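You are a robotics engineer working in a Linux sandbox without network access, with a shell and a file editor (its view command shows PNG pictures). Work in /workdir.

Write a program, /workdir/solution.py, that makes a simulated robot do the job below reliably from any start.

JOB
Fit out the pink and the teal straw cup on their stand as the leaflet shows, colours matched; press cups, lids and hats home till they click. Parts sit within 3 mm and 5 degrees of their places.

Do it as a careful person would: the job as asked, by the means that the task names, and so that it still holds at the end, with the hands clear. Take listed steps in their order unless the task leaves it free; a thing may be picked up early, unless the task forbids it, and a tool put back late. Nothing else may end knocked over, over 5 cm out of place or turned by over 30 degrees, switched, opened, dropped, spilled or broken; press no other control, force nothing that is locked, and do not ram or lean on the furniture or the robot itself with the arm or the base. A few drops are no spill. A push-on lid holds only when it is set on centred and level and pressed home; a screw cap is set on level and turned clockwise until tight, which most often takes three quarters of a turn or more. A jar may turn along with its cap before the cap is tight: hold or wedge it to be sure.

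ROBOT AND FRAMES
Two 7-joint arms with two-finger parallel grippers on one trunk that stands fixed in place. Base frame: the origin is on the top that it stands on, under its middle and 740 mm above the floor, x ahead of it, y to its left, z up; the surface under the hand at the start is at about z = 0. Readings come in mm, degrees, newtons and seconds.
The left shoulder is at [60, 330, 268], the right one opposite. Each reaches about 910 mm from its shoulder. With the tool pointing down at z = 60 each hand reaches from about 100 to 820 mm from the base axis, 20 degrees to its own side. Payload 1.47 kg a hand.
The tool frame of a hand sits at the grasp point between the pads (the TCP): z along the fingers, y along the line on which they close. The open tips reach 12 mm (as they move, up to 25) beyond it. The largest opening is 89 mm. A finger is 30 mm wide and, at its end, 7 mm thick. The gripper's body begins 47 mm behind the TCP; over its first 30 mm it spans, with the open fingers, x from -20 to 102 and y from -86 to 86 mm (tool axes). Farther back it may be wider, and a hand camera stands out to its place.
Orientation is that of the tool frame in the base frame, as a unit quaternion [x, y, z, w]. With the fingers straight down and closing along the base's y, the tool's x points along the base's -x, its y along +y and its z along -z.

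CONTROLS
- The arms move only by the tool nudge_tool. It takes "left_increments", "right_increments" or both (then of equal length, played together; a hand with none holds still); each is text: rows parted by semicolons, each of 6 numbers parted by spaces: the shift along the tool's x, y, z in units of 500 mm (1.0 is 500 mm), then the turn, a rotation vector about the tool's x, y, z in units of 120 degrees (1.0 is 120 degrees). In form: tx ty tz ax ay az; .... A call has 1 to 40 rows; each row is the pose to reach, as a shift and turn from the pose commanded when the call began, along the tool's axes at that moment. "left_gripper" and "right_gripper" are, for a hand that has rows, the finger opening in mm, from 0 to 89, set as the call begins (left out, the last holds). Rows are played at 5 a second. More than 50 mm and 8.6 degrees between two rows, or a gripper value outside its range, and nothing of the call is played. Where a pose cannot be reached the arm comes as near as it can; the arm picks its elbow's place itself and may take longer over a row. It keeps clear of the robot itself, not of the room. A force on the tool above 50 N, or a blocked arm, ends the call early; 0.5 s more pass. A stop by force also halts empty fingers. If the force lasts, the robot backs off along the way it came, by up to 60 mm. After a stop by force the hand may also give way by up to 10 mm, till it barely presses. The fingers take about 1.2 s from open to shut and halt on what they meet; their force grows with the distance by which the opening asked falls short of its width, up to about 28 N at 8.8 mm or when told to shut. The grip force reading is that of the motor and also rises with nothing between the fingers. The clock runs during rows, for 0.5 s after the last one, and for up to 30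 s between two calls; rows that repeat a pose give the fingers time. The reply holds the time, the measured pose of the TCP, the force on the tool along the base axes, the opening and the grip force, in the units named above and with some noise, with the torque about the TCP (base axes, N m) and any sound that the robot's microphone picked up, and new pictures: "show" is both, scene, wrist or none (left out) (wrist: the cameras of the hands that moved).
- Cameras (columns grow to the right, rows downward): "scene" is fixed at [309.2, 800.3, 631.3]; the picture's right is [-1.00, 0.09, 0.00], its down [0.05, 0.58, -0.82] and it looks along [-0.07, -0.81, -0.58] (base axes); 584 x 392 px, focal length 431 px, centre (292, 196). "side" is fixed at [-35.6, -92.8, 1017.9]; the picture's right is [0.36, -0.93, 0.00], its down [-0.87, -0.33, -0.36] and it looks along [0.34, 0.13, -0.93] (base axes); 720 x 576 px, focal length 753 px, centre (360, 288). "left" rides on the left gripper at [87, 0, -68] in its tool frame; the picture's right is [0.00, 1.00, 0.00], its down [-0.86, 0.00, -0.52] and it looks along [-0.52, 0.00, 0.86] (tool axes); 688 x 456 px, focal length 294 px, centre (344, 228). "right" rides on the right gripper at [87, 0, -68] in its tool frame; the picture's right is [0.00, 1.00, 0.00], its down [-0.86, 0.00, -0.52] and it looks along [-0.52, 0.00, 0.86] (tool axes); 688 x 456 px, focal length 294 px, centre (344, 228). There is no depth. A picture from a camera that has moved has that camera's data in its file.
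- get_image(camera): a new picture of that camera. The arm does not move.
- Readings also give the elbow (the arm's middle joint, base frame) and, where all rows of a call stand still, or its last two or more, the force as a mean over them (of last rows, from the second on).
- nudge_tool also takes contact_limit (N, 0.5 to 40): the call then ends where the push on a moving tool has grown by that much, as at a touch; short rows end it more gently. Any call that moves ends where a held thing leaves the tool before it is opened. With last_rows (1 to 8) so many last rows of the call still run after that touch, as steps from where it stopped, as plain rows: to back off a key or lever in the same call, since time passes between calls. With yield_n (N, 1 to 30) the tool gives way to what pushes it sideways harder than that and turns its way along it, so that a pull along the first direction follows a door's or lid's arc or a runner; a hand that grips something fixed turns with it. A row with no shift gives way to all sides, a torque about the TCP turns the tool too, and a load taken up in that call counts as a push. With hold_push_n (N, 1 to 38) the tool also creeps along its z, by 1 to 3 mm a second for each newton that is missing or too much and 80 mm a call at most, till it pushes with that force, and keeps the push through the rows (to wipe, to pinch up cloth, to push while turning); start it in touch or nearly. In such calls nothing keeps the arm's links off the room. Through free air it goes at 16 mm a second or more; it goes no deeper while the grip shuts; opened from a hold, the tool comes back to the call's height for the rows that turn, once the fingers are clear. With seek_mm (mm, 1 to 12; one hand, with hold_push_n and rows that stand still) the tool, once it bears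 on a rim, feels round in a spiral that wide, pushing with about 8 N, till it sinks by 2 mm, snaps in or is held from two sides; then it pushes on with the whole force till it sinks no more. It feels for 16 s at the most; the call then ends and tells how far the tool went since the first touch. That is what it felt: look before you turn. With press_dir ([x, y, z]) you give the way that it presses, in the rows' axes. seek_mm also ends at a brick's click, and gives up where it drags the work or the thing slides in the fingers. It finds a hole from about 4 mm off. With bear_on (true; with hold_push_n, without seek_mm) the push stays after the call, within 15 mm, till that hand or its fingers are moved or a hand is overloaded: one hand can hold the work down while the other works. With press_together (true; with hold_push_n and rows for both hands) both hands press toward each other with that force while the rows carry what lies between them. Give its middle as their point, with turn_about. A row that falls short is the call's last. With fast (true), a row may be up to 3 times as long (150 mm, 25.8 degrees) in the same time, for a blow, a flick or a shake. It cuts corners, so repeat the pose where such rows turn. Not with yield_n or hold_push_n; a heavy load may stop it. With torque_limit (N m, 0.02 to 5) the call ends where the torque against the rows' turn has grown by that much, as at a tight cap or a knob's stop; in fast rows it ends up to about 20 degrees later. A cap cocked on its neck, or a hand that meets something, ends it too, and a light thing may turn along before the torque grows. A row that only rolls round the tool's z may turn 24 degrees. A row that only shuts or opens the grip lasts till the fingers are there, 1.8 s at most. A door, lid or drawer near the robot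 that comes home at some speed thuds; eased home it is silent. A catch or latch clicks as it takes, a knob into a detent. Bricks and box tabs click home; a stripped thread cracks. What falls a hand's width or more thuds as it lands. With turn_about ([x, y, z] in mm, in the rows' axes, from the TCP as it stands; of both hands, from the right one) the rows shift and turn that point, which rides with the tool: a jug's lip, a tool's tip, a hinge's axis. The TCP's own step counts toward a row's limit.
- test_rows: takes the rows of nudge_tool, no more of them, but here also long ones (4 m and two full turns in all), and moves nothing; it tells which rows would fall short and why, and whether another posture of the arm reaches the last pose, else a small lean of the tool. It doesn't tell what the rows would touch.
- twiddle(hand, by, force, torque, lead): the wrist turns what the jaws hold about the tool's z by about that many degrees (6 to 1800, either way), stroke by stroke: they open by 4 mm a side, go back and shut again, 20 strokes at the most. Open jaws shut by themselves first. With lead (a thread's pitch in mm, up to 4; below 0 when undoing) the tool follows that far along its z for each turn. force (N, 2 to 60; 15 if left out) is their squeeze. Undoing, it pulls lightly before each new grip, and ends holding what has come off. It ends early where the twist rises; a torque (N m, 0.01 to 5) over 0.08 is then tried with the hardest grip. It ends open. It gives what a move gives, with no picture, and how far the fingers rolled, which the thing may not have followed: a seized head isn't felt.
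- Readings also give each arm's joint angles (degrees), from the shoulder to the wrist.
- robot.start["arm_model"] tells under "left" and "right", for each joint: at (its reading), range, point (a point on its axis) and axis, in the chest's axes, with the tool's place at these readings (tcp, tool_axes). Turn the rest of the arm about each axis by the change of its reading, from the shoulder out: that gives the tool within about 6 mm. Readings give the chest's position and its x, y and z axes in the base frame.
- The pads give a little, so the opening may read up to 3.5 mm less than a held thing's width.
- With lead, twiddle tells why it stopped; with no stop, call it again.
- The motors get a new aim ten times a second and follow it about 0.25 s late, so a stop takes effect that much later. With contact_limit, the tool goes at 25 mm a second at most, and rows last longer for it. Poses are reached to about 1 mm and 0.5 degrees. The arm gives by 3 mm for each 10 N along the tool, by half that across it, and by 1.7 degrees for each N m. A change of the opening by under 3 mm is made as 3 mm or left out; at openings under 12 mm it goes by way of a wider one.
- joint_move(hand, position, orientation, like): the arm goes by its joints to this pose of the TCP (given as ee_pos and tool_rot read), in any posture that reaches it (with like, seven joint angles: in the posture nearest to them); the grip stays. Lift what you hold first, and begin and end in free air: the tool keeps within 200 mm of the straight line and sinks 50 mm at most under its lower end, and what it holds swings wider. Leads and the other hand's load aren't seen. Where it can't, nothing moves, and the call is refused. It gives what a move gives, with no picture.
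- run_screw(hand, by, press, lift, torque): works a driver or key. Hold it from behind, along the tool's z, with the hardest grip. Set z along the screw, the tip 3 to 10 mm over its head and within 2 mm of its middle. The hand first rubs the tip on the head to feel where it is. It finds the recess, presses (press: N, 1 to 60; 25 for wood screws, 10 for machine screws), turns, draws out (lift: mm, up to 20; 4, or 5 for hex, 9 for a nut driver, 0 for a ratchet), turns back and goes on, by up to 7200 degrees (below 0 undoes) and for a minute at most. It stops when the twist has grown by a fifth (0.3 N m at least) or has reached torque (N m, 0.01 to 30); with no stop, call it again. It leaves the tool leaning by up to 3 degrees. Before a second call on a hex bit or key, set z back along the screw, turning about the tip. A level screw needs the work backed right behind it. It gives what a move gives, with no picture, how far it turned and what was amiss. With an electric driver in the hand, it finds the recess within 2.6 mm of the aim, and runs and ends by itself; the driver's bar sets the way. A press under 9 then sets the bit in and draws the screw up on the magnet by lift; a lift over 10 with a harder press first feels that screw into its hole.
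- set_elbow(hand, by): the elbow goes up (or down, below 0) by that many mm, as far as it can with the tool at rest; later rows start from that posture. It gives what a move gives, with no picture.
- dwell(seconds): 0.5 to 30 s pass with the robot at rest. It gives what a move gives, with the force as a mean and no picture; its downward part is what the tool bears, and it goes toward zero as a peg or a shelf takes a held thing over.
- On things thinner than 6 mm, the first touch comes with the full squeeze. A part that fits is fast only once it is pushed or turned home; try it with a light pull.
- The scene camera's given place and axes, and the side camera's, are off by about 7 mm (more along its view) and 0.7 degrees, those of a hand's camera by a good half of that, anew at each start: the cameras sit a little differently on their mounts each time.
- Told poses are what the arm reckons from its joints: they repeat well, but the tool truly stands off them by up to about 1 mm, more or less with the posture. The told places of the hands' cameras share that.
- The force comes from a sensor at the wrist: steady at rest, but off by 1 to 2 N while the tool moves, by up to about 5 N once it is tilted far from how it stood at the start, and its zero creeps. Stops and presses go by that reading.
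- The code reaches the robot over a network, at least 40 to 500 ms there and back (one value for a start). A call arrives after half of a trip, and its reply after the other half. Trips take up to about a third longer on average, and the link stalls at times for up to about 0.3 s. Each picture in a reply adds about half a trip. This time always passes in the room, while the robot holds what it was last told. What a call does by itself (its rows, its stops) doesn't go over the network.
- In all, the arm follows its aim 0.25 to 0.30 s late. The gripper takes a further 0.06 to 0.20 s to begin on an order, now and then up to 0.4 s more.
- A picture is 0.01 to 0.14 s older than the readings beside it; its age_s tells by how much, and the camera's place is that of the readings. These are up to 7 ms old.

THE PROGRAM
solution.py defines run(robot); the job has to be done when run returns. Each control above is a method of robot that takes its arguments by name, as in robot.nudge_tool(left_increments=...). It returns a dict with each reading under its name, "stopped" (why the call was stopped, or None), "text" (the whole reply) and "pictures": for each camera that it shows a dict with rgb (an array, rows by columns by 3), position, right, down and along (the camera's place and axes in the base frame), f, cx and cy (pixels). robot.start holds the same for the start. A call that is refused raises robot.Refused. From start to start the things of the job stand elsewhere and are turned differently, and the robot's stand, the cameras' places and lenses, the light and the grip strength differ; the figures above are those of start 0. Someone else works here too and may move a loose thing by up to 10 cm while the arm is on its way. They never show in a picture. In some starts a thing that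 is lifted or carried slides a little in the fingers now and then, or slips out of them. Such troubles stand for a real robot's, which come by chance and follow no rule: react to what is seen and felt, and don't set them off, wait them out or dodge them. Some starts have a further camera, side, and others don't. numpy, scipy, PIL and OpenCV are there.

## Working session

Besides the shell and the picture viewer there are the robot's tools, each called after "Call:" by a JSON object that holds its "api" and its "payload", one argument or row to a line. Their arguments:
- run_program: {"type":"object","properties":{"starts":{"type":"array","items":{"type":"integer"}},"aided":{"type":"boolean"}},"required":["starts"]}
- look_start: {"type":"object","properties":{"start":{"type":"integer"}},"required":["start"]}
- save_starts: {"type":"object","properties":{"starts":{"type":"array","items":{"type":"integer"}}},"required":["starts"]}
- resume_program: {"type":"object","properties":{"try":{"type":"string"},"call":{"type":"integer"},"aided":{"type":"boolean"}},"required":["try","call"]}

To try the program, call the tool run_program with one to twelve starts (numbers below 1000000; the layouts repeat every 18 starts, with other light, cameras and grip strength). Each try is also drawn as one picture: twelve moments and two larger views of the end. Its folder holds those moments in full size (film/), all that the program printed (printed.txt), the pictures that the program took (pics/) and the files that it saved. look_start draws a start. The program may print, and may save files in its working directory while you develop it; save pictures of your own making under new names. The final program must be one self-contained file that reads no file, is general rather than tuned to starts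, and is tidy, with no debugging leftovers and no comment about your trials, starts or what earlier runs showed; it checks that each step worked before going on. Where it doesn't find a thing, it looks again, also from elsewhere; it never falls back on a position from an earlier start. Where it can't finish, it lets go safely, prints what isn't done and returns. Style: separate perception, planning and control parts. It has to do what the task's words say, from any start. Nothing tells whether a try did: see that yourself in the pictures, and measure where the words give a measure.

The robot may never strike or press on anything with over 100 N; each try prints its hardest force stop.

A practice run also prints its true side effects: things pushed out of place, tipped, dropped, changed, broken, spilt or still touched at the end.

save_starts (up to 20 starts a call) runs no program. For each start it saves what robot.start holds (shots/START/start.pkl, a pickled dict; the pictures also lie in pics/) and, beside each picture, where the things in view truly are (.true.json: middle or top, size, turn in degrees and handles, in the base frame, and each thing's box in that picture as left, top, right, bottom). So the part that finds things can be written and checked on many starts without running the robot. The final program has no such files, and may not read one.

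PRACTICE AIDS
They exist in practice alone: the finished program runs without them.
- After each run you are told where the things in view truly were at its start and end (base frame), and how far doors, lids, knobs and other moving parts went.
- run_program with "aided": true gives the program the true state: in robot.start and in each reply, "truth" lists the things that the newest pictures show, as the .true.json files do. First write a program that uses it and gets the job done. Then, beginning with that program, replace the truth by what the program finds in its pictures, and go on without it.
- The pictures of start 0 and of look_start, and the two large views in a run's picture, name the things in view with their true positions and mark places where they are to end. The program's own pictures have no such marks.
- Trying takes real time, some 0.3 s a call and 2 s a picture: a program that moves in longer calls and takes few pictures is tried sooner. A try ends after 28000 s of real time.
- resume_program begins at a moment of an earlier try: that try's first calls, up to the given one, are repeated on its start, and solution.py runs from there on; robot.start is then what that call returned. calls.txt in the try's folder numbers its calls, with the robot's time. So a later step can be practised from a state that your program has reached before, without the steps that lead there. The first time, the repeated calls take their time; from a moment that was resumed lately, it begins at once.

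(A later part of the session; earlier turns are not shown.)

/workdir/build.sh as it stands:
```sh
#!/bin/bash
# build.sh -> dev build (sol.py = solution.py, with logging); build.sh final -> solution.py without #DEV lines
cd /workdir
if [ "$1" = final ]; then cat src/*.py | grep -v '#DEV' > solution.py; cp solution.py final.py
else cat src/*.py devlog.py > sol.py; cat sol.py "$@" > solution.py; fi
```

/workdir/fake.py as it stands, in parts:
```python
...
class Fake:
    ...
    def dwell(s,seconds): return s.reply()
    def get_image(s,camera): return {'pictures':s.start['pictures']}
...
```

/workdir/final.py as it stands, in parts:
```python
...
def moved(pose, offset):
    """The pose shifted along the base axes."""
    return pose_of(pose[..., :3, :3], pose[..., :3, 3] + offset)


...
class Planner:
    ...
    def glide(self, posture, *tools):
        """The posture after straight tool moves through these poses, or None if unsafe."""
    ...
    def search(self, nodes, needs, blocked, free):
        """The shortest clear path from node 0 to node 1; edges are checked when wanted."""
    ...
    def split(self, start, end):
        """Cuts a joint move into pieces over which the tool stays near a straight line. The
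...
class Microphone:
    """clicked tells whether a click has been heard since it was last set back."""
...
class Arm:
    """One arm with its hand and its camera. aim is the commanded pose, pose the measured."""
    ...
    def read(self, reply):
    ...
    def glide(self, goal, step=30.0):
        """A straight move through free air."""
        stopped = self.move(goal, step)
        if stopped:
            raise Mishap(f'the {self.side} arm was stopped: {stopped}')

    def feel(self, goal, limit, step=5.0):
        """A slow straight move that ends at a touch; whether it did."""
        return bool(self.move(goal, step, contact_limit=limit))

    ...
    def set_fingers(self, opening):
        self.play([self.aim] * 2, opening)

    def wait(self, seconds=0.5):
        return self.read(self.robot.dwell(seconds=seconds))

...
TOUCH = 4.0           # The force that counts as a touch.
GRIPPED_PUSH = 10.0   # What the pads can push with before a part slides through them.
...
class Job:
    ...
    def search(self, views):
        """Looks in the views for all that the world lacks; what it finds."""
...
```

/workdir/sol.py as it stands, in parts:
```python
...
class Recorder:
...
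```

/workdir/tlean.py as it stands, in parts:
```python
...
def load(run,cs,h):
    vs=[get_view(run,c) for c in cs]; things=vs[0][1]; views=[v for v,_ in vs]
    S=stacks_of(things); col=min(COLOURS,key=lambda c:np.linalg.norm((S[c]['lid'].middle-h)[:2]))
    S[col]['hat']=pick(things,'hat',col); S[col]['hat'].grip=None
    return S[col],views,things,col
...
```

```bash
cd /workdir; ls runs/044_start435 | head; cat runs/044_start435/printed.txt; sed -n 1,3p runs/044_start435/calls.txt; ls runs/044_start435/pics | grep png | tr '\n' ' ' | cut -c1-1500; cat mkres.py; cat xres.py | head -30
```

```text
calls.txt
film
film.png
pics
printed.txt
solution.py
Setback at the pink cup: the cup is not where it was.
Setback at the pink lid: the right arm was stopped: stopped (right hand): the held thing left the tool; the commanded pose is now the measured one.
1 2.9 s joint_move
2 4.3 s joint_move
3 5.4 s dwell
000_left.png 000_right.png 000_scene.png 000_side.png 005_left.png 008_right.png 012_right.png 015_right.png 019_right.png 022_left.png 026_left.png 029_left.png 036_right.png 041_right.png 053_right.png 060_right.png 062_left.png 070_right.png 072_left.png 082_left.png 086_left.png 098_left.png 106_left.png 108_right.png 116_left.png 118_right.png 127_right.png 131_right.png 135_right.png 138_right.png 141_right.png 145_right.png 151_right.png 155_right.png 169_right.png 177_right.png 179_left.png 190_right.png 192_left.png 200_left.png 215_left.png 219_left.png 234_left.png 240_left.png 242_right.png 253_left.png 255_right.png 262_left.png 276_right.png 281_right.png 292_right.png 297_right.png 299_left.png 307_right.png 309_left.png 315_left.png 319_left.png 330_left.png 336_left.png 338_right.png 346_left.png 348_right.png 355_right.png 359_right.png 374_right.png 379_left.png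 382_left.png 387_right.png 390_right.png 393_right.png 396_right.png 400_left.png 403_left.png 406_left.png 412_right.png 416_right.png 426_right.png 429_right.png 431_left.png 442_right.png 444_left.png 449_left.png 460_left.png 464_left.png 475_left.png 479_left.png 481_right.png 484_left.png 486_right.png 497_left.png 499_right.png 505_right.png 508_right.png 520_right.png 525_right.png 527_left.png 534_right.png 536_left.png 543_left.png 546_left.png 559_left.png 563_left.png 565_right.png 572_left.png 574_right.png 579_right.png 583_right.png 595_right.png 599_right.png 601_left.png 608_right.p
"""mkres.py RUN DEVCALL [N steps]: writes xres.py, which carries on from that moment; prints the call for resume_program"""
from rp import *
import sys,base64
run,call=sys.argv[1],int(sys.argv[2]); nsteps=int(sys.argv[3]) if len(sys.argv)>3 else 99
d,R=run_views(run); job=job_at(run,call); lay=int(d.split('start')[-1])%18
st=pickle.load(open(f'shots/{lay}/start.pkl','rb'))
lens={r['side']:(r['error'],r['gains']) for c,r in R.items() if c<=call}
S=dict(model=st['arm_model'],chest=st['chest position'],lens=lens,wall=job.world.right_wall,things=[(t.name,t.colour,t.pose,t.grip) for t in job.world.things],
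  stacks={c:{n:job.world.things.index(t) for n,t in s.items()} for c,s in job.stacks.items()},n=nsteps,call=call)
open('xres.py','w').write(f'''
def run(robot):
    import base64
    S = pickle.loads(base64.b64decode({base64.b64encode(pickle.dumps(S))!r}))
    robot = Recorder(robot); robot.start = {{**robot.dwell(seconds=0.5), 'arm_model': S['model'], 'chest position': S['chest']}}
    job = Job(robot); W = job.world; W.safe_height = 125; W.right_wall = S['wall']
    W.things = [Thing(n, BOARDS[c] if n == 'board' else LEAFLET if n == 'leaflet' else KINDS[n].shape, p, c, g) for n, c, p, g in S['things']]
    job.stacks = {{c: {{n: W.things[i] for n, i in s.items()}} for c, s in S['stacks'].items()}}; job.stand = W.named('stand')[0]
    for side, w in job.workers.items():
        w.arm.lens = Lens(*S['lens'][side])
        for t in W.things:
            if t.grip is not None and np.linalg.norm((w.arm.pose @ t.grip - t.pose)[:3, 3]) < 60:
                w.arm.load = t; w.pinch = min(KINDS[t.name].pinches, key=lambda p: abs(p.width - w.arm.width)); w.arm.opening = max(w.pinch.width - 10, 0)
    def work():
        for kind, c in [(k, c) for k, c in product(PARTS, COLOURS) if k.name not in job.stacks[c]][:S['n']]: job.step(kind, c)
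        job.clear_away()
    guarded(work)
''')
ref=sum(1 for l in open(d+'/dev.txt') if 'REFUSED' in l and int(l.split()[0][1:])<=call)
print('resume at',call-ref,{c:list(s) for c,s in job.stacks.items()})

def run(robot):
    import base64
    S = pickle.loads(base64.b64decode(b'gASVQhYAAAAAAAB9lCiMBW1vZGVslH2UKIwEbGVmdJR9lCiMAmF0lF2UKEdAVdXCj1wo9kfAPD1wo9cKPUfAS5XCj1wo9kdAX4zMzMzMzUfAOAzMzMzMzUdAUiAAAAAAAEfAYRZmZmZmZmWMBXJhbmdllF2UKF2UKEfAZeAAAAAAAEdAZeAAAAAAAGVdlChHwF0AAAAAAABHQF2AAAAAAABlXZQoR8Bl4AAAAAAAR0Bl4AAAAAAAZV2UKEfACAAAAAAAAEdAZqAAAAAAAGVdlChHwGXgAAAAAABHQGXgAAAAAABlXZQoR8BXwAAAAAAAR0BmQAAAAAAAZV2UKEfAZeAAAAAAAEdAZeAAAAAAAGVljAVwb2ludJRdlChdlChHQE4AAAAAAABHQHSgAAAAAABHAAAAAAAAAABlXZQoR0BOAAAAAAAAR0B0oAAAAAAARwAAAAAAAAAAZV2UKEdASszMzMzMzUdAfUgAAAAAAEdAcCMzMzMzM2VdlChHQFhzMzMzMzNHQHvBmZmZmZpHQHEEzMzMzM1lXZQoR0B3SZmZmZmaR0BsjMzMzMzNR0BtiZmZmZmaZV2UKEdAd0mZmZmZmkdAbIzMzMzMzUdAbYmZmZmZmmVdlChHQHq8zMzMzM1HQGYMzMzMzM1HQGFjMzMzMzNlZYwEYXhpc5RdlChdlChHAAAAAAAAAABHAAAAAAAAAABHv/AAAAAAAABlXZQoRz/v9v0h/y5JRz+nwb2lEZzgRwAAAAAAAAAAZV2UKEc/locrAgxJuke/3kC3gDRtxke/7DEm6XjU/mVdlChHP+EuSOinHedHP+f2/SH/LklHv9jbi6xxDLNlXZQoR7/mMSbpeNT+Rz/k7ZFocrAhRz/TWOIZZSvUZV2UKEc/5fSH/Lkjo0c/50euFHrhSEcAAAAAAAAAAGVdlChHP1OpKjBVMmFHv1IFvAGjbi9HP/AAAAAAAABlZYwGc2xpZGVzlF2UKImJiYmJiYlljAN0Y3CUXZQoR0B6uZmZmZmaR0BmEAAAAAAAR8AlZmZmZmZmZYwJdG9vbF9heGVzlF2UKF2UKEe/8AAAAAAAAEc/Ojbi6xxDLUc/U6kqMFUyYWVdlChHPzo24uscQy1HP/AAAAAAAABHP1IFvAGjbi9lXZQoR79TqSowVTJhRz9SBbwBo24vR7/wAAAAAAAAZWV1jAVyaWdodJR9lChoBV2UKEdAU74UeuFHrkfAOJ64UeuFH0fASF1wo9cKPUdAX2o9cKPXCkfAMzCj1wo9cUdAUgeuFHrhSEfAYZ5mZmZmZmVoB12UKF2UKEfAZeAAAAAAAEdAZeAAAAAAAGVdlChHwF0AAAAAAABHQF2AAAAAAABlXZQoR8Bl4AAAAAAAR0Bl4AAAAAAAZV2UKEfACAAAAAAAAEdAZqAAAAAAAGVdlChHwGXgAAAAAABHQGXgAAAAAABlXZQoR8BXwAAAAAAAR0BmQAAAAAAAZV2UKEfAZeAAAAAAAEdAZeAAAAAAAGVlaBBdlChdlChHQE4AAAAAAABHwHSgAAAAAABHAAAAAAAAAABlXZQoR0BOAAAAAAAAR8B0oAAAAAAARwAAAAAAAAAAZV2UKEdAQkzMzMzMzUfAfBzMzMzMzUdAcKZmZmZmZmVdlChHQFRZmZmZmZpHwHqmZmZmZmZHQHGMzMzMzM1lXZQoR0B3AAAAAAAAR8BsVmZmZmZmR0BurMzMzMzNZV2UKEdAdwAAAAAAAEfAbFZmZmZmZkdAbqzMzMzMzWVdlChHQHqxmZmZmZpHwGZZmZmZmZpHQGKQAAAAAABlZWgZXZQoXZQoRwAAAAAAAAAARwAAAAAAAAAARz/wAAAAAAAAZV2UKEe/72hysCDEnEc/yH/Lkjopx0cAAAAAAAAAAGVdlChHv7RnOB19v0hHv9oraufVZs9HP+0XWOIZZSxlXZQoR7/giM5wOvt/Rz/pf2K2rn1WRz/UCdSVGCqZZV2UKEc/56a1Cw8nu0c/4zGPxQSBb0e/06D5CWu5jGVdlChHv+Qpx3mmtQtHP+jZFocrAgxHPyo24uscQy1lXZQoRz8aNuLrHEMtRz86NuLrHEMtR7/wAAAAAAAAZWVoIl2UKI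mJiYmJiYllaCRdlChHQHqxmZmZmZpHwGZWZmZmZmZHv/TMzMzMzM1laCZdlChdlChHv/AAAAAAAABHvyo24uscQy1Hvxo24uscQy1lXZQoR78qNuLrHEMtRz/wAAAAAAAARz86NuLrHEMtZV2UKEc/Gjbi6xxDLUc/Ojbi6xxDLUe/8AAAAAAAAGVldXWMBWNoZXN0lF2UKEe/uZmZmZmZmkeAAAAAAAAAAEdAcL5mZmZmZmWMBGxlbnOUfZQojARsZWZ0lIwWbnVtcHkuX2NvcmUubXVsdGlhcnJheZSMDF9yZWNvbnN0cnVjdJSTlIwFbnVtcHmUjAduZGFycmF5lJOUSwCFlEMBYpSHlFKUKEsBSwRLBIaUaFSMBWR0eXBllJOUjAJmOJSJiIeUUpQoSwOMATyUTk5OSv////9K/////0sAdJRiiUOAhqXh2uH/7z/uyEgNc4l1v1GU+4TBMVE/pNmhr1yU/r9vi4naUoh1PwGdiezh/+8/baLqqX/DUD+guE01FWEVQIwz8PVBSFG/u7I7EUysUL+FS1W//f/vPxAhclfQt92/AAAAAAAAAAAAAAAAAAAAAAAAAAAAAAAAAAAAAAAA8D+UdJRiaFNoVksAhZRoWIeUUpQoSwFLA4WUaF2MAmY0lImIh5RSlChLA2hhTk5OSv////9K/////0sAdJRiiUMM9s15P/gDfj/uIYQ/lHSUYoaUjAVyaWdodJRoU2hWSwCFlGhYh5RSlChLAUsESwSGlGhgiUOAhX8Fce3/7z/vucMIXGBsP0OzxETfjmM/hFnJbK5z5D80EhRYeFlsvzOH7XLx/+8/XvNPv+eWVr/3Kz67R2XzvyyKRWjamGO/B6LxQDN0Vj8XtqIH+P/vPzIFVxKdrBLAAAAAAAAAAAAAAAAAAAAAAAAAAAAAAAAAAAAAAAAA8D+UdJRiaFNoVksAhZRoWIeUUpQoSwFLA4WUaGuJQwz/w3k/k15+PxP7gz+UdJRihpR1jAR3YWxslGhRjAZzY2FsYXKUk5RoXYwCZjiUiYiHlFKUKEsDaGFOTk5K/////0r/////SwB0lGJDCEFrtf2rrIHAlIaUUpSMBnRoaW5nc5RdlCgojAdsZWFmbGV0lE5oU2hWSwCFlGhYh5RSlChLAUsESwSGlGhdjAJmOJSJiIeUUpQoSwNoYU5OTkr/////Sv////9LAHSUYolDgOcCX+0iB94/J9z3yVjeob+6QtdRszzsv4Jgcxrifn9A88HeLw3HkD9nBb94AvvvP73RDyrRjZ+/ZwW/eAL7/z8HJ21PG0HsPwAAAAAAAAAAe1AkdNIL3j8AAAAAAAAAAAAAAAAAAAAAAAAAAAAAAAAAAAAAAAAAAAAAAAAAAPA/lHSUYk50lCiMBXN0YW5klE5oU2hWSwCFlGhYh5RSlChLAUsESwSGlGiRiUOANKn0W43m779Hs98ZjSm0v8wgvE1kND4/y0Nixm+9ckBZYDE7jim0PzyBwY2N5u+/XhB/+CIFIT/wl1UiEr0LwD5AHGHKcD0/Ulv9/5e5JT8XIXTC///vP3UPmEkHobe/AAAAAAAAAAAAAAAAAAAAAAAAAAAAAAAAAAAAAAAA8D+UdJRiTnSUKIwFYm9hcmSUSwdoU2hWSwCFlGhYh5RSlChLAUsESwSGlGiRiUOA0WRowebu7z/gk+roE4iwv7Xbbe2pek49d6a20U08dUDgk+roE4iwP9FkaMHm7u8/6KZgagLHOb0NpzCsM2VxQKkNIcdOlU29kvQXq/ioPT0BAAAAAADwPwD2z8chVK4/AAAAAAAAAAAAAAAAAAAAAAAAAAAAAAAAAAAAAAAA8D+UdJRiTnSUKGieSwZoU2hWSwCFlGhYh5RSlChLAUsESwSGlGiRiUOAm2C69jev7z+bGSlGa+7BP4+UEpQjchy9RbDGzVh1dECbGSlGa+7Bv5tguvY3r+8/CkMtnoanNT2C1mr7V5lwwDh3ND9VJiQ94nSdPdNxNL0AAAAAAADwPwCKsywr3bM/AAAAAAAAAAAAAAAAAAAAAAAAAAAAAAAAAAAAAAAA8D+UdJRiTnSUKIwEYm9vdJRLB2hTaFZLAIWUaFiHlFKUKEsBSwRLBIaUaJGJQ4D4jLt8cUDqP4LofA5/TOI/OuHwVAGgBr219VPW3Q1tQILofA5/TOK/+Iy7fHFA6j8waF8DgqoEPYhDDcVgGPg/5tqfeeFgDj34huFkRRDgvAEAAAAAAPA/AAAAAAAAMEAAAAAAAAAAAAAAAAAAAAAAAAAAAAAAAAAAAAAAAADwP5R0lGJOdJQojAdoYW5kbGVzlEsGaFNoVksAhZRoWIeUUpQoSwFLBEsEhpRokYlDgGbmC0vB4++/1MrBfnQ9tb/ywwCMeh0GPW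A4h5WNA3dA1MrBfnQ9tT9m5gtLwePvvwWlexZnCge9mmD4H6SnIcA+FiLWV/MHPePD17FWIAW9AAAAAAAA8D/NzMzMzOxRQAAAAAAAAAAAAAAAAAAAAAAAAAAAAAAAAAAAAAAAAPA/lHSUYk50lChotUsHaFNoVksAhZRoWIeUUpQoSwFLBEsEhpRokYlDgCnUgC5M5e8/MFr2jCSntD8r3bikYxsWvRiVC5+zrmxAMFr2jCSntL8p1IAuTOXvP/69swNmRBC9kOXR1f1O8j/nCmlA+rgUPdrgm9Zl/xE9AAAAAAAA8D/NzMzMzOxRQAAAAAAAAAAAAAAAAAAAAAAAAAAAAAAAAAAAAAAAAPA/lHSUYk50lChorUsGaFNoVksAhZRoWIeUUpQoSwFLBEsEhpRokYlDgLGZLAQ4Lu4/3rPBc9pF1T+glcj5SZNRP68P655gD3dAIEf/fuFF1b+85oSjKS7uP0dQm/yIf20/mVNvlhe/IcAIoDyNMkUoP4Ek+ePtvW6/k7iFMvH/7z8+DeDUsNcuQAAAAAAAAAAAAAAAAAAAAAAAAAAAAAAAAAAAAAAAAPA/lHSUYk50lCiMA2xpZJRLB2hTaFZLAIWUaFiHlFKUKEsBSwRLBIaUaJGJQ4BtQ8Q/kK7bP8nSdbgR2uw/ud5y5IgpBb219VPW3Q1tQMnSdbgR2uy/bUPEP5Cu2z9guaqDdFQDPYhDDcVgGPg/z2VYYN6UCj2+cdc9aHD1PAAAAAAAAPA/MzMzMzPzX0AAAAAAAAAAAAAAAAAAAAAAAAAAAAAAAAAAAAAAAADwP5R0lGJOdJQojANoYXSUSwdoU2hWSwCFlGhYh5RSlChLAUsESwSGlGiRiUOAMLyIL/DG3T9/6fHai2Z2P5xjgywtU+w/NUK6fbQBaECJm7yw799yv9YZfPDa/+8/5afXWEnFbr8XlBQtdQx2QHjvFnM3U+y/y5UpWfcYY78io5tmN8fdP5lU2vMphB5AAAAAAAAAAAAAAAAAAAAAAAAAAAAAAAAAAAAAAAAA8D+UdJRiTnSUKGjTSwZoU2hWSwCFlGhYh5RSlChLAUsESwSGlGiRiUOAPoN+lpT/7z/GbrCNbxzlPuZFNddJuoQ/ubLbQ2EHd0DkPjQMzp3oPti2GiL7/+8/8n8OWvqlYb8td+1P8rkjwIi7V5lJuoS/vqac5P6lYT+pUpm4j//vP0jmsiACOWdAAAAAAAAAAAAAAAAAAAAAAAAAAAAAAAAAAAAAAAAA8D+UdJRiTnSUKIwDY3VwlEsGaFNoVksAhZRoWIeUUpQoSwFLBEsEhpRokYlDgHdpjBbBxeQ/lwIy+WRX6D/488f5SZNRP9sUjCZ2D3dAX1PAzmBX6L/x+DnissXkP8rJmvyIf20/tCoV7g62IcD1TZzw5LtgP8KMH0s71Wm/lLiFMvH/7z/i5pKMPFI0QAAAAAAAAAAAAAAAAAAAAAAAAAAAAAAAAAAAAAAAAPA/lHSUYk50lCho4ksHaFNoVksAhZRoWIeUUpQoSwFLBEsEhpRokYlDgKHReDua5u+/d4A0kYsktL91rciD9woAvbX1U9bdDW1Ad4A0kYsktD+h0Xg7mubvvxwOD0W3T/08iEMNxWAY+D/nVk+ucCUBvXpd8oUosvo8AAAAAAAA8D9mZmZmZuY0QAAAAAAAAAAAAAAAAAAAAAAAAAAAAAAAAAAAAAAAAPA/lHSUYk50lChoy0sGaFNoVksAhZRoWIeUUpQoSwFLBEsEhpRokYlDgLd9vScMd+8/Giu5v5FOx7/KxMf5SZNRP2V7C9pLEXdAuI9C3WhOxz8lratyAXfvP4WimvyIf20/japwPPnwIMCQd7MHGAZcv5XTlHWsZ2u/lLiFMvH/7z/iAPBfHM5fQAAAAAAAAAAAAAAAAAAAAAAAAAAAAAAAAAAAAAAAAPA/lHSUYk50lCiMBXN0cmF3lEsGaFNoVksAhZRoWIeUUpQoSwFLBEsEhpRokYlDgAHh/RDJidu/J0GsLdri7L/uapQUzu9YP9JDqIwbD3dAH/Eu8K/i7D+ZVPBjzInbv0S3BlOnP3m/HicS9f9hIMAam1YWZ3l5PyY2O6Nd8lS/wq0kutX/7z+zkdMWb34+QAAAAAAAAAAAAAAAAAAAAAAAAAAAAAAAAAAAAAAAAPA/lHSUYk50lCho+EsHaFNoVksAhZRoWIeUUpQoSwFLBEsEhpRokYlDgL4t2nAo5++/pJxeEe3rs79QLK9nhWUMv+c/0aQODm1AzqvwGc7rsz8mnxHx/+bvv3i/d2Qug3k/OqHDqwVE6j+NA2VK8aZBv7zfQsT0ank/0wn4UNf/7z8AAAAAAIA+QAAAAAAAAAAAAAAAAAAAAAAAAAAAAAAAAAAAAAAAAP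A/lHSUYk50lCiMBWNoYXJtlE5oU2hWSwCFlGhYh5RSlChLAUsESwSGlGiRiUOA+K1FyMDk7z+8/cXYsNy0P1hnzXJaJyy9n+Wdkx/zdkC8/cXYsNy0v/itRcjA5O8/mCOC2ezE/bx/Sa+nAHMiwGTEVhbAwSs93rpvRysDCD0AAAAAAADwP2ZmZmZmNmJAAAAAAAAAAAAAAAAAAAAAAAAAAAAAAAAAAAAAAAAA8D+UdJRiTnSUKGoHAQAASwdoU2hWSwCFlGhYh5RSlChLAUsESwSGlGiRiUOAWesHrf3n779IL7F305Wzv+CbxH5gFSA9qLtDse0cbUBIL7F305WzP1nrB6395++/1/vKbt2zEr3tPtjVGsUIQKBXaBR1wCA9DTOQZdUvEL0AAAAAAADwP2ZmZmZmNmJAAAAAAAAAAAAAAAAAAAAAAAAAAAAAAAAAAAAAAAAA8D+UdJRiTnSUZYwGc3RhY2tzlH2UKEsGfZQojAVzdGFuZJRLAYwEYm9vdJRLB4wDY3VwlEsLjAdoYW5kbGVzlEsFjANsaWSUSw2MBXN0cmF3lEsOjAVjaGFybZRLEIwDaGF0lEsKdUsHfZQoahkBAABLAWoaAQAASwRqGwEAAEsMahwBAABLBmodAQAASwhqHgEAAEsPah8BAABLEXV1jAFulEtjjARjYWxslE06A3Uu'))
    robot = Recorder(robot); robot.start = {**robot.dwell(seconds=0.5), 'arm_model': S['model'], 'chest position': S['chest']}
    job = Job(robot); W = job.world; W.safe_height = 125; W.right_wall = S['wall']
    W.things = [Thing(n, BOARDS[c] if n == 'board' else LEAFLET if n == 'leaflet' else KINDS[n].shape, p, c, g) for n, c, p, g in S['things']]
    job.stacks = {c: {n: W.things[i] for n, i in s.items()} for c, s in S['stacks'].items()}; job.stand = W.named('stand')[0]
    for side, w in job.workers.items():
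        w.arm.lens = Lens(*S['lens'][side])
        for t in W.things:
            if t.grip is not None and np.linalg.norm((w.arm.pose @ t.grip - t.pose)[:3, 3]) < 60:
                w.arm.load = t; w.pinch = min(KINDS[t.name].pinches, key=lambda p: abs(p.width - w.arm.width)); w.arm.opening = max(w.pinch.width - 10, 0)
    def work():
        for kind, c in [(k, c) for k, c in product(PARTS, COLOURS) if k.name not in job.stacks[c]][:S['n']]: job.step(kind, c)
        job.clear_away()
    guarded(work)
```

View /workdir/runs/044_start435/film.png

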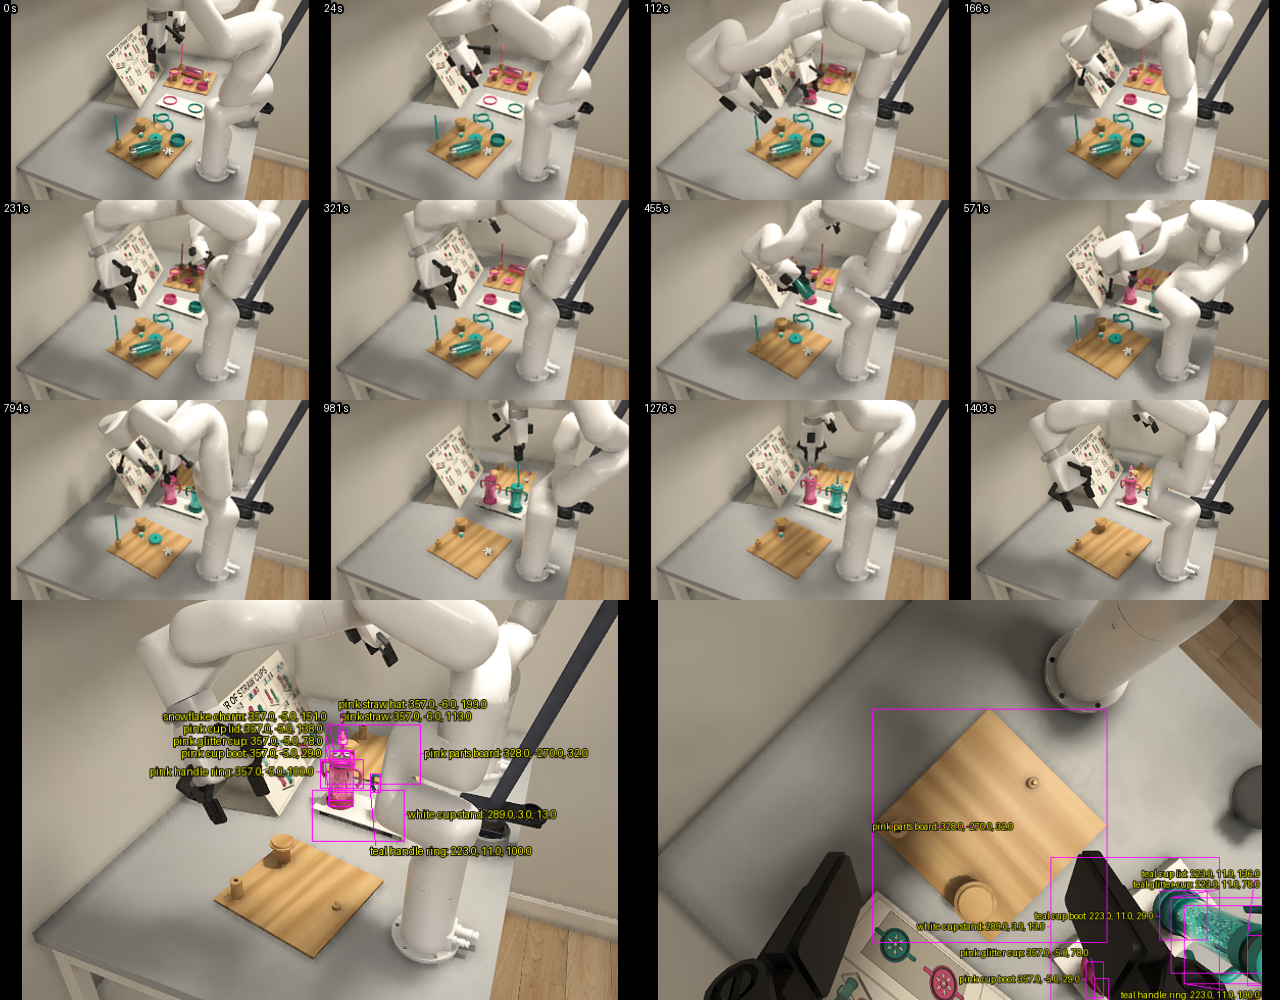

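```bash
cd /workdir; sed -n '412,450p' runs/044_start435/calls.txt | tr '\n' ';'; echo; sed -n '460,500p' runs/044_start435/calls.txt | tr '\n' ';'; echo; grep -hE 'pushed|pressed' runs/04[03]*/dev.txt | awk '{print $2,$NF}' | sort | uniq -c; grep -h 'heard' runs/04[03]*/replies.txt | grep -oE "heard: [a-z, ]*" | sort | uniq -c
```

```text
412 817.5 s nudge_tool;413 818.6 s dwell;414 819.5 s nudge_tool;415 820.5 s nudge_tool;416 821.8 s nudge_tool;417 825.5 s nudge_tool;418 828.2 s joint_move;419 829.3 s dwell;420 829.4 s get_image;421 829.7 s test_rows;422 830.9 s nudge_tool;423 832.0 s dwell;424 832.1 s get_image;425 833.3 s nudge_tool;426 835.7 s nudge_tool;427 836.8 s dwell;428 838.5 s nudge_tool;429 839.5 s dwell;430 842.8 s nudge_tool;431 844.0 s nudge_tool;432 845.6 s joint_move;433 846.7 s dwell;434 846.8 s get_image;435 851.8 s nudge_tool;436 857.5 s joint_move;437 858.6 s dwell;438 858.7 s get_image;439 859.9 s dwell;440 860.0 s get_image;441 870.5 s nudge_tool;442 871.6 s dwell;443 871.7 s get_image;444 872.8 s dwell;445 872.9 s get_image;446 883.2 s nudge_tool;447 884.3 s dwell;448 885.9 s nudge_tool;449 887.4 s nudge_tool;450 888.5 s dwell;
460 904.2 s joint_move;461 905.5 s joint_move;462 906.6 s dwell;463 906.7 s get_image;464 907.0 s test_rows;465 908.0 s dwell;466 908.1 s get_image;467 909.1 s nudge_tool;468 911.5 s nudge_tool;469 912.6 s dwell;470 914.3 s nudge_tool;471 915.4 s dwell;472 918.4 s nudge_tool;473 919.6 s nudge_tool;474 920.9 s joint_move;475 922.2 s joint_move;476 924.2 s joint_move;477 925.3 s dwell;478 925.4 s get_image;479 927.6 s nudge_tool;480 930.7 s joint_move;481 931.9 s dwell;482 932.0 s get_image;483 933.1 s dwell;484 933.2 s get_image;485 938.2 s nudge_tool;486 939.3 s dwell;487 946.5 s nudge_tool;488 948.0 s nudge_tool;489 949.6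 s nudge_tool;490 950.7 s dwell;491 950.8 s get_image;492 951.9 s dwell;493 952.0 s get_image;494 957.3 s joint_move;495 959.0 s joint_move;496 961.9 s nudge_tool;497 963.3 s joint_move;498 964.5 s joint_move;499 965.6 s dwell;500 965.7 s get_image;
     37 pressed True
     73 pushed False
     66 pushed True
    103 heard: snap
      1 heard: snap, pop
      2 heard: thud
      2 heard: thud, thud
```

```bash
cd /workdir; grep -l 'pop' runs/*/replies.txt; for f in $(grep -l 'pop' runs/*/replies.txt); do grep -B4 -A5 'pop' $f | cut -c1-330; done | head -60;  sed -n '450,460p' runs/044_start435/calls.txt | tr '\n' ';'
```

```text
runs/043_start430/replies.txt
#667 get_image {'camera': 'left'}  
#668 nudge_tool {'left_increments': '1 rows to [3.0, 0.7, 0.0, -0.0, -0.0, 0.0]'} 1262.0 [273.3, 115.0, 265.0] [-0.3, -0.9, -0.6] [0.15, -0.04, 0.0] 32.9 0.0 [6.2, -41.1, 30.3, 140.9, 20.0, 77.0, -49.9]  ["left joints allow a turn about the tool's z of: [220.0, -210.0]"]
#669 nudge_tool {'left_increments': '12 rows to [0.0, 0.0, 56.9, -0.0, 0.0, -0.0]', 'contact_limit': 4.0} 1265.0 [273.6, 114.9, 208.0] [-0.2, -0.8, -0.4] [0.13, -0.03, 0.01] 32.9 0.0 [7.3, -39.0, 33.2, 148.8, 22.1, 67.0, -49.9]  ["left joints allow a turn about the tool's z of: [210.0, -220.0]"]
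#670 nudge_tool {'left_increments': '2 rows to [0.0, 0.0, 0.0, 0.0, 0.0, 0.0]', 'left_gripper': 9.0} 1267.3 [273.6, 115.0, 207.8] [-0.1, -0.9, -0.4] [0.14, -0.02, 0.01] 17.8 24.2 [7.3, -39.0, 33.2, 148.9, 22.1, 66.9, -49.9]  ["left joints allow a turn about the tool's z of: [210.0, -220.0]"]
#671 nudge_tool {'left_increments': '10 rows to [0.0, 0.0, 18.2, 0.0, 0.0, 0.0]', 'contact_limit': 26} 1269.9 [275.9, 111.6, 201.9] [-3.1, -1.0, 20.6] [0.17, 0.01, 0.01] 17.0 23.3 [7.6, -38.4, 33.8, 149.7, 22.6, 64.7, -49.8]  ["left joints allow a turn about the tool's z of: [210.0, -230.0]", 'heard: snap, pop']
#672 dwell {'seconds': 0.5} 1271.0 [275.9, 111.6, 201.0] [-2.4, 0.9, 22.8] [0.21, -0.04, 0.01] 16.6 23.1 [7.6, -38.3, 33.8, 149.8, 22.6, 64.5, -49.8]  ['heard: snap']
#673 nudge_tool {'left_increments': '1 rows to [0.0, 0.0, -11.0, 0.0, 0.0, 0.0]'} 1271.9 [273.5, 114.8, 201.8] [0.2, -1.8, 1.6] [0.05, -0.1, 0.01] 16.6 23.1 [7.8, -38.7, 33.3, 149.8, 22.4, 65.5, -49.8]  ["left joints allow a turn about the tool's z of: [210.0, -230.0]"]
#674 nudge_tool {'left_increments': '2 rows to [0.0, 0.0, 0.0, 0.0, 0.0, 0.0]', 'left_gripper': 33.0} 1273.3 [273.6, 114.8, 200.9] [-0.2, -0.9, -0.2] [0.14, -0.05, 0.01] 33.3 0.0 [7.6, -38.3, 33.7, 149.6, 22.0, 65.6, -49.5]  ["left joints allow a turn about the tool's z of: [210.0, -230.0]"]
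#675 nudge_tool {'left_increments': '6 rows to [-0.0, 0.0, -64.1, 0.0, 0.0, 0.0]'} 1275.2 [273.5, 114.8, 265.4] [-0.3, -0.8, -0.2] [0.14, -0.05, 0.0] 33.3 0.0 [6.4, -40.9, 30.3, 140.8, 19.7, 76.9, -49.6]  ["left joints allow a turn about the tool's z of: [220.0, -210.0]"]
#676 dwell {'seconds': 0.5} 1276.3 [273.5, 114.8, 265.0] [-0.3, -0.9, -0.3] [0.15, -0.06, 0.0] 33.3 0.1 [6.4, -40.9, 30.3, 140.8, 19.7, 76.9, -49.6]  []
450 888.5 s dwell;451 889.3 s nudge_tool;452 890.8 s nudge_tool;453 892.5 s nudge_tool;454 893.5 s dwell;455 893.6 s get_image;456 894.8 s dwell;457 894.9 s get_image;458 900.1 s joint_move;459 902.9 s nudge_tool;460 904.2 s joint_move;
```

```bash
cd /workdir; cat > xa.py <<'EOF'

def run(robot):
    st = pickle.loads(__import__('base64').b64decode(MODEL))
    robot = Recorder(robot); robot.start = {**robot.dwell(seconds=0.5), **st}
    mic = Microphone()
    arm = Arm(robot, 'right', mic)
    def lid():
        r = robot.get_image(camera='left')
        print([(t['name'], t['centre'], t['tilt']) for t in r['truth'] if 'pink' in t['name'] and t['name'].split()[-1] in ('lid', 'cup')], mic.clicked, arm.pose[:3, 3].round(1), arm.force)
    lid()
    z0 = arm.aim
    arm.feel(moved(z0, -Z * 18.6), TOUCH, 4); lid()
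    arm.feel(moved(z0, -Z * 19.6), GRIPPED_PUSH, 2); lid()
    arm.wait(); lid()
    arm.glide(moved(arm.aim, Z * (arm.pose - arm.aim)[2, 3])); lid()
    arm.set_fingers(68); lid()
EOF
python - <<'EOF'
import pickle,base64
st=pickle.load(open('/workdir/shots/3/start.pkl','rb'))
open('/workdir/xa.py','a').write('MODEL=%r\n'%base64.b64encode(pickle.dumps({k:st[k] for k in('arm_model','chest position')})))
EOF
./build.sh xa.py; grep -n "RELEASE" src/*.py | head -3
```

```text
src/55_grasps.py:9:RELEASE = 9.0         # How far the fingers open to let go.
src/55_grasps.py:150:        spheres = np.vstack([laden_spheres(width), laden_spheres(width + RELEASE)])
src/55_grasps.py:151:        own_gaps = self.own_gaps(holds, laden_spheres(width + RELEASE))
```

Call:
{"api": "resume_program", "payload": {
  "try": "044_start435",
  "call": 447,
  "aided": true
}}

```text
start 435: the program ran to its end; ended at 892 s after 12 calls; force stops 0; side effects: sc lid teal is still touched; picture: runs/045_start435/film.png
truly, at the start (base frame, mm): white cup stand middle [289.0, 3.0, 13.0], turned 173.0 degrees; pink cup boot middle [243.0, -195.0, 21.0], turned -90.0 degrees; pink handle ring middle [413.0, -220.0, 40.0], turned -90.0 degrees; pink straw middle [418.0, -360.0, 91.0], turned -90.0 degrees; snowflake charm middle [238.0, -270.0, 21.0], turned -90.0 degrees; teal cup boot middle [225.0, 256.0, 21.0], turned -103.0 degrees; teal handle ring middle [320.0, 180.0, 31.0], turned -17.0 degrees; teal straw middle [434.0, 376.0, 91.0], turned -103.0 degrees; snowflake charm middle [238.0, 330.0, 21.0], turned -103.0 degrees; pink glitter cup middle [329.0, -304.0, 35.0], turned -8.0 degrees; pink cup lid middle [329.0, -218.0, 17.0], turned 11.0 degrees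; pink straw hat middle [238.0, -345.0, 22.0], turned -90.0 degrees; teal glitter cup middle [322.0, 364.0, 35.0], turned -47.0 degrees; teal cup lid middle [314.0, 281.0, 17.0], turned -103.0 degrees; teal straw hat middle [374.0, 283.0, 15.0], turned -162.0 degrees; pink parts board middle [328.0, -270.0, 32.0], turned -90.0 degrees
truly, at the end (base frame, mm): white cup stand middle [289.0, 3.0, 13.0], turned 173.0 degrees; pink cup boot middle [357.0, -5.0, 29.0], turned -112.0 degrees; pink handle ring middle [358.0, -5.0, 100.0], turned -7.0 degrees; pink straw middle [418.0, -360.0, 91.0], turned -90.0 degrees; snowflake charm middle [238.0, -270.0, 21.0], turned -90.0 degrees; teal cup boot middle [222.0, 10.0, 29.0], turned -140.0 degrees; teal handle ring middle [222.0, 10.0, 100.0], turned -7.0 degrees; teal straw middle [434.0, 376.0, 91.0], turned -103.0 degrees; snowflake charm middle [238.0, 330.0, 21.0], turned -103.0 degrees; pink glitter cup middle [357.0, -5.0, 78.0], turned -136.0 degrees; pink cup lid middle [358.0, -5.0, 138.0], turned 3.0 degrees; pink straw hat middle [238.0, -345.0, 22.0], turned -90.0 degrees; teal glitter cup middle [222.0, 10.0, 78.0], turned 65.0 degrees; teal cup lid middle [222.0, 9.0, 149.0], turned -172.0 degrees; teal straw hat middle [374.0, 283.0, 15.0], turned -162.0 degrees; pink parts board middle [328.0, -270.0, 32.0], turned -90.0 degrees
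[('pink glitter cup', [357.0, -5.0, 78.0], 0), ('pink cup lid', [358.0, -5.0, 138.0], 0)] False [281.1 -91.4 230.1] [-0.6 -0.2 -0.9]
[('pink glitter cup', [357.0, -5.0, 78.0], 0), ('pink cup lid', [358.0, -5.0, 138.0], 0)] False [280.7 -91.4 211. ] [-0.5 -0.1 -0.5]
[('pink glitter cup', [357.0, -5.0, 78.0], 0), ('pink cup lid', [358.0, -5.0, 138.0], 0)] False [280.8 -91.5 209.9] [-0.8  0.  -0.6]
[('pink glitter cup', [357.0, -5.0, 78.0], 0), ('pink cup lid', [358.0, -5.0, 138.0], 0)] False [280.9 -91.5 210. ] [-1.1  0.  -0.7]
[('pink glitter cup', [357.0, -5.0, 78.0], 0), ('pink cup lid', [358.0, -5.0, 138.0], 0)] False [280.9 -91.5 210. ] [-0.9 -0.1 -0.8]
[('pink glitter cup', [357.0, -5.0, 78.0], 0), ('pink cup lid', [358.0, -5.0, 138.0], 0)] False [280.9 -91.5 210. ] [-0.8  0.  -0.5]
```

```bash
cd /workdir; sed -n '385,420p' runs/044_start435/calls.txt | tr '\n' ';'; echo; grep -B8 -A3 -m2 -E "heard: snap" runs/043_start433/replies.txt | cut -c1-10 >/dev/null; grep -n 'pressed' runs/043_start433/dev.txt | head; python - <<'EOF'
import re
L=open('/workdir/runs/043_start433/replies.txt').read().split('\n')
D=open('/workdir/runs/043_start433/dev.txt').read()
for m in re.finditer(r'#(\d+) pressed.*',D):
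    n=int(m[1])
    if abs(float(m[0].split()[-2])-30)<2:
        for l in L:
            if l and n-4<=int(l.split()[0][1:])<=n+2: print(l[:215], l[l.rfind("heard"):] if 'heard' in l else '')
        print()
EOF
```

```text
385 775.5 s joint_move;386 776.6 s dwell;387 776.7 s get_image;388 780.9 s joint_move;389 782.0 s dwell;390 782.1 s get_image;391 783.2 s dwell;392 783.3 s get_image;393 787.8 s nudge_tool;394 788.9 s dwell;395 790.5 s nudge_tool;396 792.2 s nudge_tool;397 793.3 s dwell;398 794.1 s nudge_tool;399 795.3 s nudge_tool;400 797.0 s nudge_tool;401 798.1 s dwell;402 798.2 s get_image;403 799.3 s dwell;404 799.4 s get_image;405 804.8 s joint_move;406 806.6 s nudge_tool;407 808.1 s joint_move;408 809.2 s dwell;409 809.3 s get_image;410 811.5 s nudge_tool;411 815.2 s nudge_tool;412 817.5 s nudge_tool;413 818.6 s dwell;414 819.5 s nudge_tool;415 820.5 s nudge_tool;416 821.8 s nudge_tool;417 825.5 s nudge_tool;418 828.2 s joint_move;419 829.3 s dwell;420 829.4 s get_image;
50:#156 pressed -1.6 [-2.0, 0.9, 2.4] 48.7 True
68:#208 pressed -1.4 [-2.0, 1.5, 2.4] 48.7 True
```

```bash
cd /workdir; cat > solution.py <<'EOF'
def run(robot):
    def show(r):
        print([l for l in r['text'].split('\n') if l.startswith(('heard', 'stop', 'left_ee_pos', 'left_contact', 'left_gripper'))])
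    show(robot.start)
    show(robot.dwell(seconds=0.5))
    r = robot.get_image(camera='right')
    print([(t['name'], t['centre'], t['tilt']) for t in r['truth'] if 'pink' in t['name'] and t['name'].split()[-1] in ('lid', 'cup')])
EOF
grep -n -A12 'def pressing_tool' src/55_grasps.py
```

```text
281:def pressing_tool(kind, place, poised=False):
282-    """The tool pose with the finger tips on a part's purchase, or poised clear above the part."""
283-    height = kind.shape.high[2] + 27 if poised else kind.purchase.height
284-    return place @ shift(z=height + tip_depth(kind.purchase.opening)) @ turn(Y, 180)
285-
286-
287-def nearest_turn(kind, place, pose):
288-    """Of the poses that are as good as place, the one that is turned least from pose."""
289-    yaw = heading(inverse(place) @ pose)
290-    return place @ turn(Z, yaw - (wrapped(yaw, kind.period) if kind.period else 0))
291-
292-
293-def free_spot(world, part, side):
```

Call:
{"api": "resume_program", "payload": {
  "try": "044_start435",
  "call": 412,
  "aided": true
}}

```text
start 435: the program ran to its end; ended at 819 s after 2 calls; force stops 0; side effects: sc lid pink is still touched; picture: runs/046_start435/film.png
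truly, at the start (base frame, mm): white cup stand middle [289.0, 3.0, 13.0], turned 173.0 degrees; pink cup boot middle [243.0, -195.0, 21.0], turned -90.0 degrees; pink handle ring middle [413.0, -220.0, 40.0], turned -90.0 degrees; pink straw middle [418.0, -360.0, 91.0], turned -90.0 degrees; snowflake charm middle [238.0, -270.0, 21.0], turned -90.0 degrees; teal cup boot middle [225.0, 256.0, 21.0], turned -103.0 degrees; teal handle ring middle [320.0, 180.0, 31.0], turned -17.0 degrees; teal straw middle [434.0, 376.0, 91.0], turned -103.0 degrees; snowflake charm middle [238.0, 330.0, 21.0], turned -103.0 degrees; pink glitter cup middle [329.0, -304.0, 35.0], turned -8.0 degrees; pink cup lid middle [329.0, -218.0, 17.0], turned 11.0 degrees; pink straw hat middle [238.0, -345.0, 22.0], turned -90.0 degrees; teal glitter cup middle [322.0, 364.0, 35.0], turned -47.0 degrees; teal cup lid middle [314.0, 281.0, 17.0], turned -103.0 degrees; teal straw hat middle [374.0, 283.0, 15.0], turned -162.0 degrees; pink parts board middle [328.0, -270.0, 32.0], turned -90.0 degrees
truly, at the end (base frame, mm): white cup stand middle [289.0, 3.0, 13.0], turned 173.0 degrees; pink cup boot middle [357.0, -5.0, 29.0], turned -112.0 degrees; pink handle ring middle [358.0, -5.0, 100.0], turned -7.0 degrees; pink straw middle [418.0, -360.0, 91.0], turned -90.0 degrees; snowflake charm middle [238.0, -270.0, 21.0], turned -90.0 degrees; teal cup boot middle [222.0, 10.0, 29.0], turned -140.0 degrees; teal handle ring middle [222.0, 10.0, 100.0], turned -7.0 degrees; teal straw middle [434.0, 376.0, 91.0], turned -103.0 degrees; snowflake charm middle [238.0, 330.0, 21.0], turned -103.0 degrees; pink glitter cup middle [357.0, -5.0, 78.0], turned -136.0 degrees; pink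 cup lid middle [358.0, -5.0, 138.0], turned 3.0 degrees; pink straw hat middle [238.0, -345.0, 22.0], turned -90.0 degrees; teal glitter cup middle [222.0, 10.0, 78.0], turned 65.0 degrees; teal cup lid middle [314.0, 281.0, 17.0], turned -103.0 degrees; teal straw hat middle [374.0, 283.0, 15.0], turned -162.0 degrees; leaflet middle [592.0, -103.0, 133.0], turned -84.0 degrees
['left_ee_pos: [359.1, -5.8, 172.0]', 'left_contact_force: [0.1, -0.2, 1.7]', 'left_gripper_width: 23.9', "stopped in row 9 (left hand): the force on the tool changed by as much as was asked; the commanded pose now lies on the row's line, as far along as the tool got"]
['left_ee_pos: [357.9, -4.2, 171.8]', 'left_contact_force: [0.5, -0.3, 0.6]', 'left_gripper_width: 30.1']
[('pink glitter cup', [357.0, -5.0, 78.0], 0), ('pink cup lid', [358.0, -5.0, 138.0], 0)]
```

Call:
{"api": "resume_program", "payload": {
  "try": "044_start435",
  "call": 411,
  "aided": true
}}

```text
start 435: the program ran to its end; ended at 816 s after 2 calls; force stops 0; side effects: sc lid pink is still touched; picture: runs/047_start435/film.png
truly, at the start (base frame, mm): white cup stand middle [289.0, 3.0, 13.0], turned 173.0 degrees; pink cup boot middle [243.0, -195.0, 21.0], turned -90.0 degrees; pink handle ring middle [413.0, -220.0, 40.0], turned -90.0 degrees; pink straw middle [418.0, -360.0, 91.0], turned -90.0 degrees; snowflake charm middle [238.0, -270.0, 21.0], turned -90.0 degrees; teal cup boot middle [225.0, 256.0, 21.0], turned -103.0 degrees; teal handle ring middle [320.0, 180.0, 31.0], turned -17.0 degrees; teal straw middle [434.0, 376.0, 91.0], turned -103.0 degrees; snowflake charm middle [238.0, 330.0, 21.0], turned -103.0 degrees; pink glitter cup middle [329.0, -304.0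, 35.0], turned -8.0 degrees; pink cup lid middle [329.0, -218.0, 17.0], turned 11.0 degrees; pink straw hat middle [238.0, -345.0, 22.0], turned -90.0 degrees; teal glitter cup middle [322.0, 364.0, 35.0], turned -47.0 degrees; teal cup lid middle [314.0, 281.0, 17.0], turned -103.0 degrees; teal straw hat middle [374.0, 283.0, 15.0], turned -162.0 degrees; pink parts board middle [328.0, -270.0, 32.0], turned -90.0 degrees
truly, at the end (base frame, mm): white cup stand middle [289.0, 3.0, 13.0], turned 173.0 degrees; pink cup boot middle [357.0, -4.0, 29.0], turned -112.0 degrees; pink handle ring middle [358.0, -4.0, 100.0], turned -7.0 degrees; pink straw middle [418.0, -360.0, 91.0], turned -90.0 degrees; snowflake charm middle [238.0, -270.0, 21.0], turned -90.0 degrees; teal cup boot middle [222.0, 10.0, 29.0], turned -140.0 degrees; teal handle ring middle [222.0, 10.0, 100.0], turned -7.0 degrees; teal straw middle [434.0, 376.0, 91.0], turned -103.0 degrees; snowflake charm middle [238.0, 330.0, 21.0], turned -103.0 degrees; pink glitter cup middle [357.0, -4.0, 78.0], turned -136.0 degrees; pink cup lid middle [358.0, -5.0, 138.0], turned 3.0 degrees; pink straw hat middle [238.0, -345.0, 22.0], turned -90.0 degrees; teal glitter cup middle [222.0, 10.0, 78.0], turned 65.0 degrees; teal cup lid middle [314.0, 281.0, 17.0], turned -103.0 degrees; teal straw hat middle [374.0, 283.0, 15.0], turned -162.0 degrees; leaflet middle [592.0, -103.0, 133.0], turned -84.0 degrees
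['left_ee_pos: [358.5, -4.6, 171.7]', 'left_contact_force: [0.1, 0.1, 1.3]', 'left_gripper_width: 30.1', 'heard: snap', "stopped in row 16 (left hand): the force on the tool changed by as much as was asked; the commanded pose now lies on the row's line, as far along as the tool got"]
['left_ee_pos: [358.6, -4.6, 171.8]', 'left_contact_force: [0.1, 0.1, 0.9]', 'left_gripper_width: 30.1']
[('pink glitter cup', [357.0, -4.0, 78.0], 0), ('pink cup lid', [358.0, -5.0, 138.0], 0)]
```

```bash
cd /workdir; python - <<'EOF'
import glob,re
n=0;early=[]
for d in sorted(glob.glob('runs/0[34]*_start*')):
    try: L=open(d+'/replies.txt').read().split('\n')
    except: continue
    for i,l in enumerate(L):
        m=re.search(r"(\d+) rows to \[[-\d.]+, [-\d.]+, (3[34]\.\d).*'contact_limit': 4.0\} [\d.]+ (\[.*?\]) (\[.*?\]) \[.*?\] ([\d.]+)",l)
        if m and abs(float(m[5])-30)<3:
            n+=1
            nxt=re.search(r"\} [\d.]+ (\[.*?\]) (\[.*?\]) \[.*?\] ([\d.]+)",L[i+2])
            if 'snap' in l or n%8==0: print(d[5:],m[1],m[3],m[4],'SNAP' if 'snap' in l else '',nxt and nxt.groups(),'snap' in L[i+1])
print(n)
EOF
```

```text
4
```

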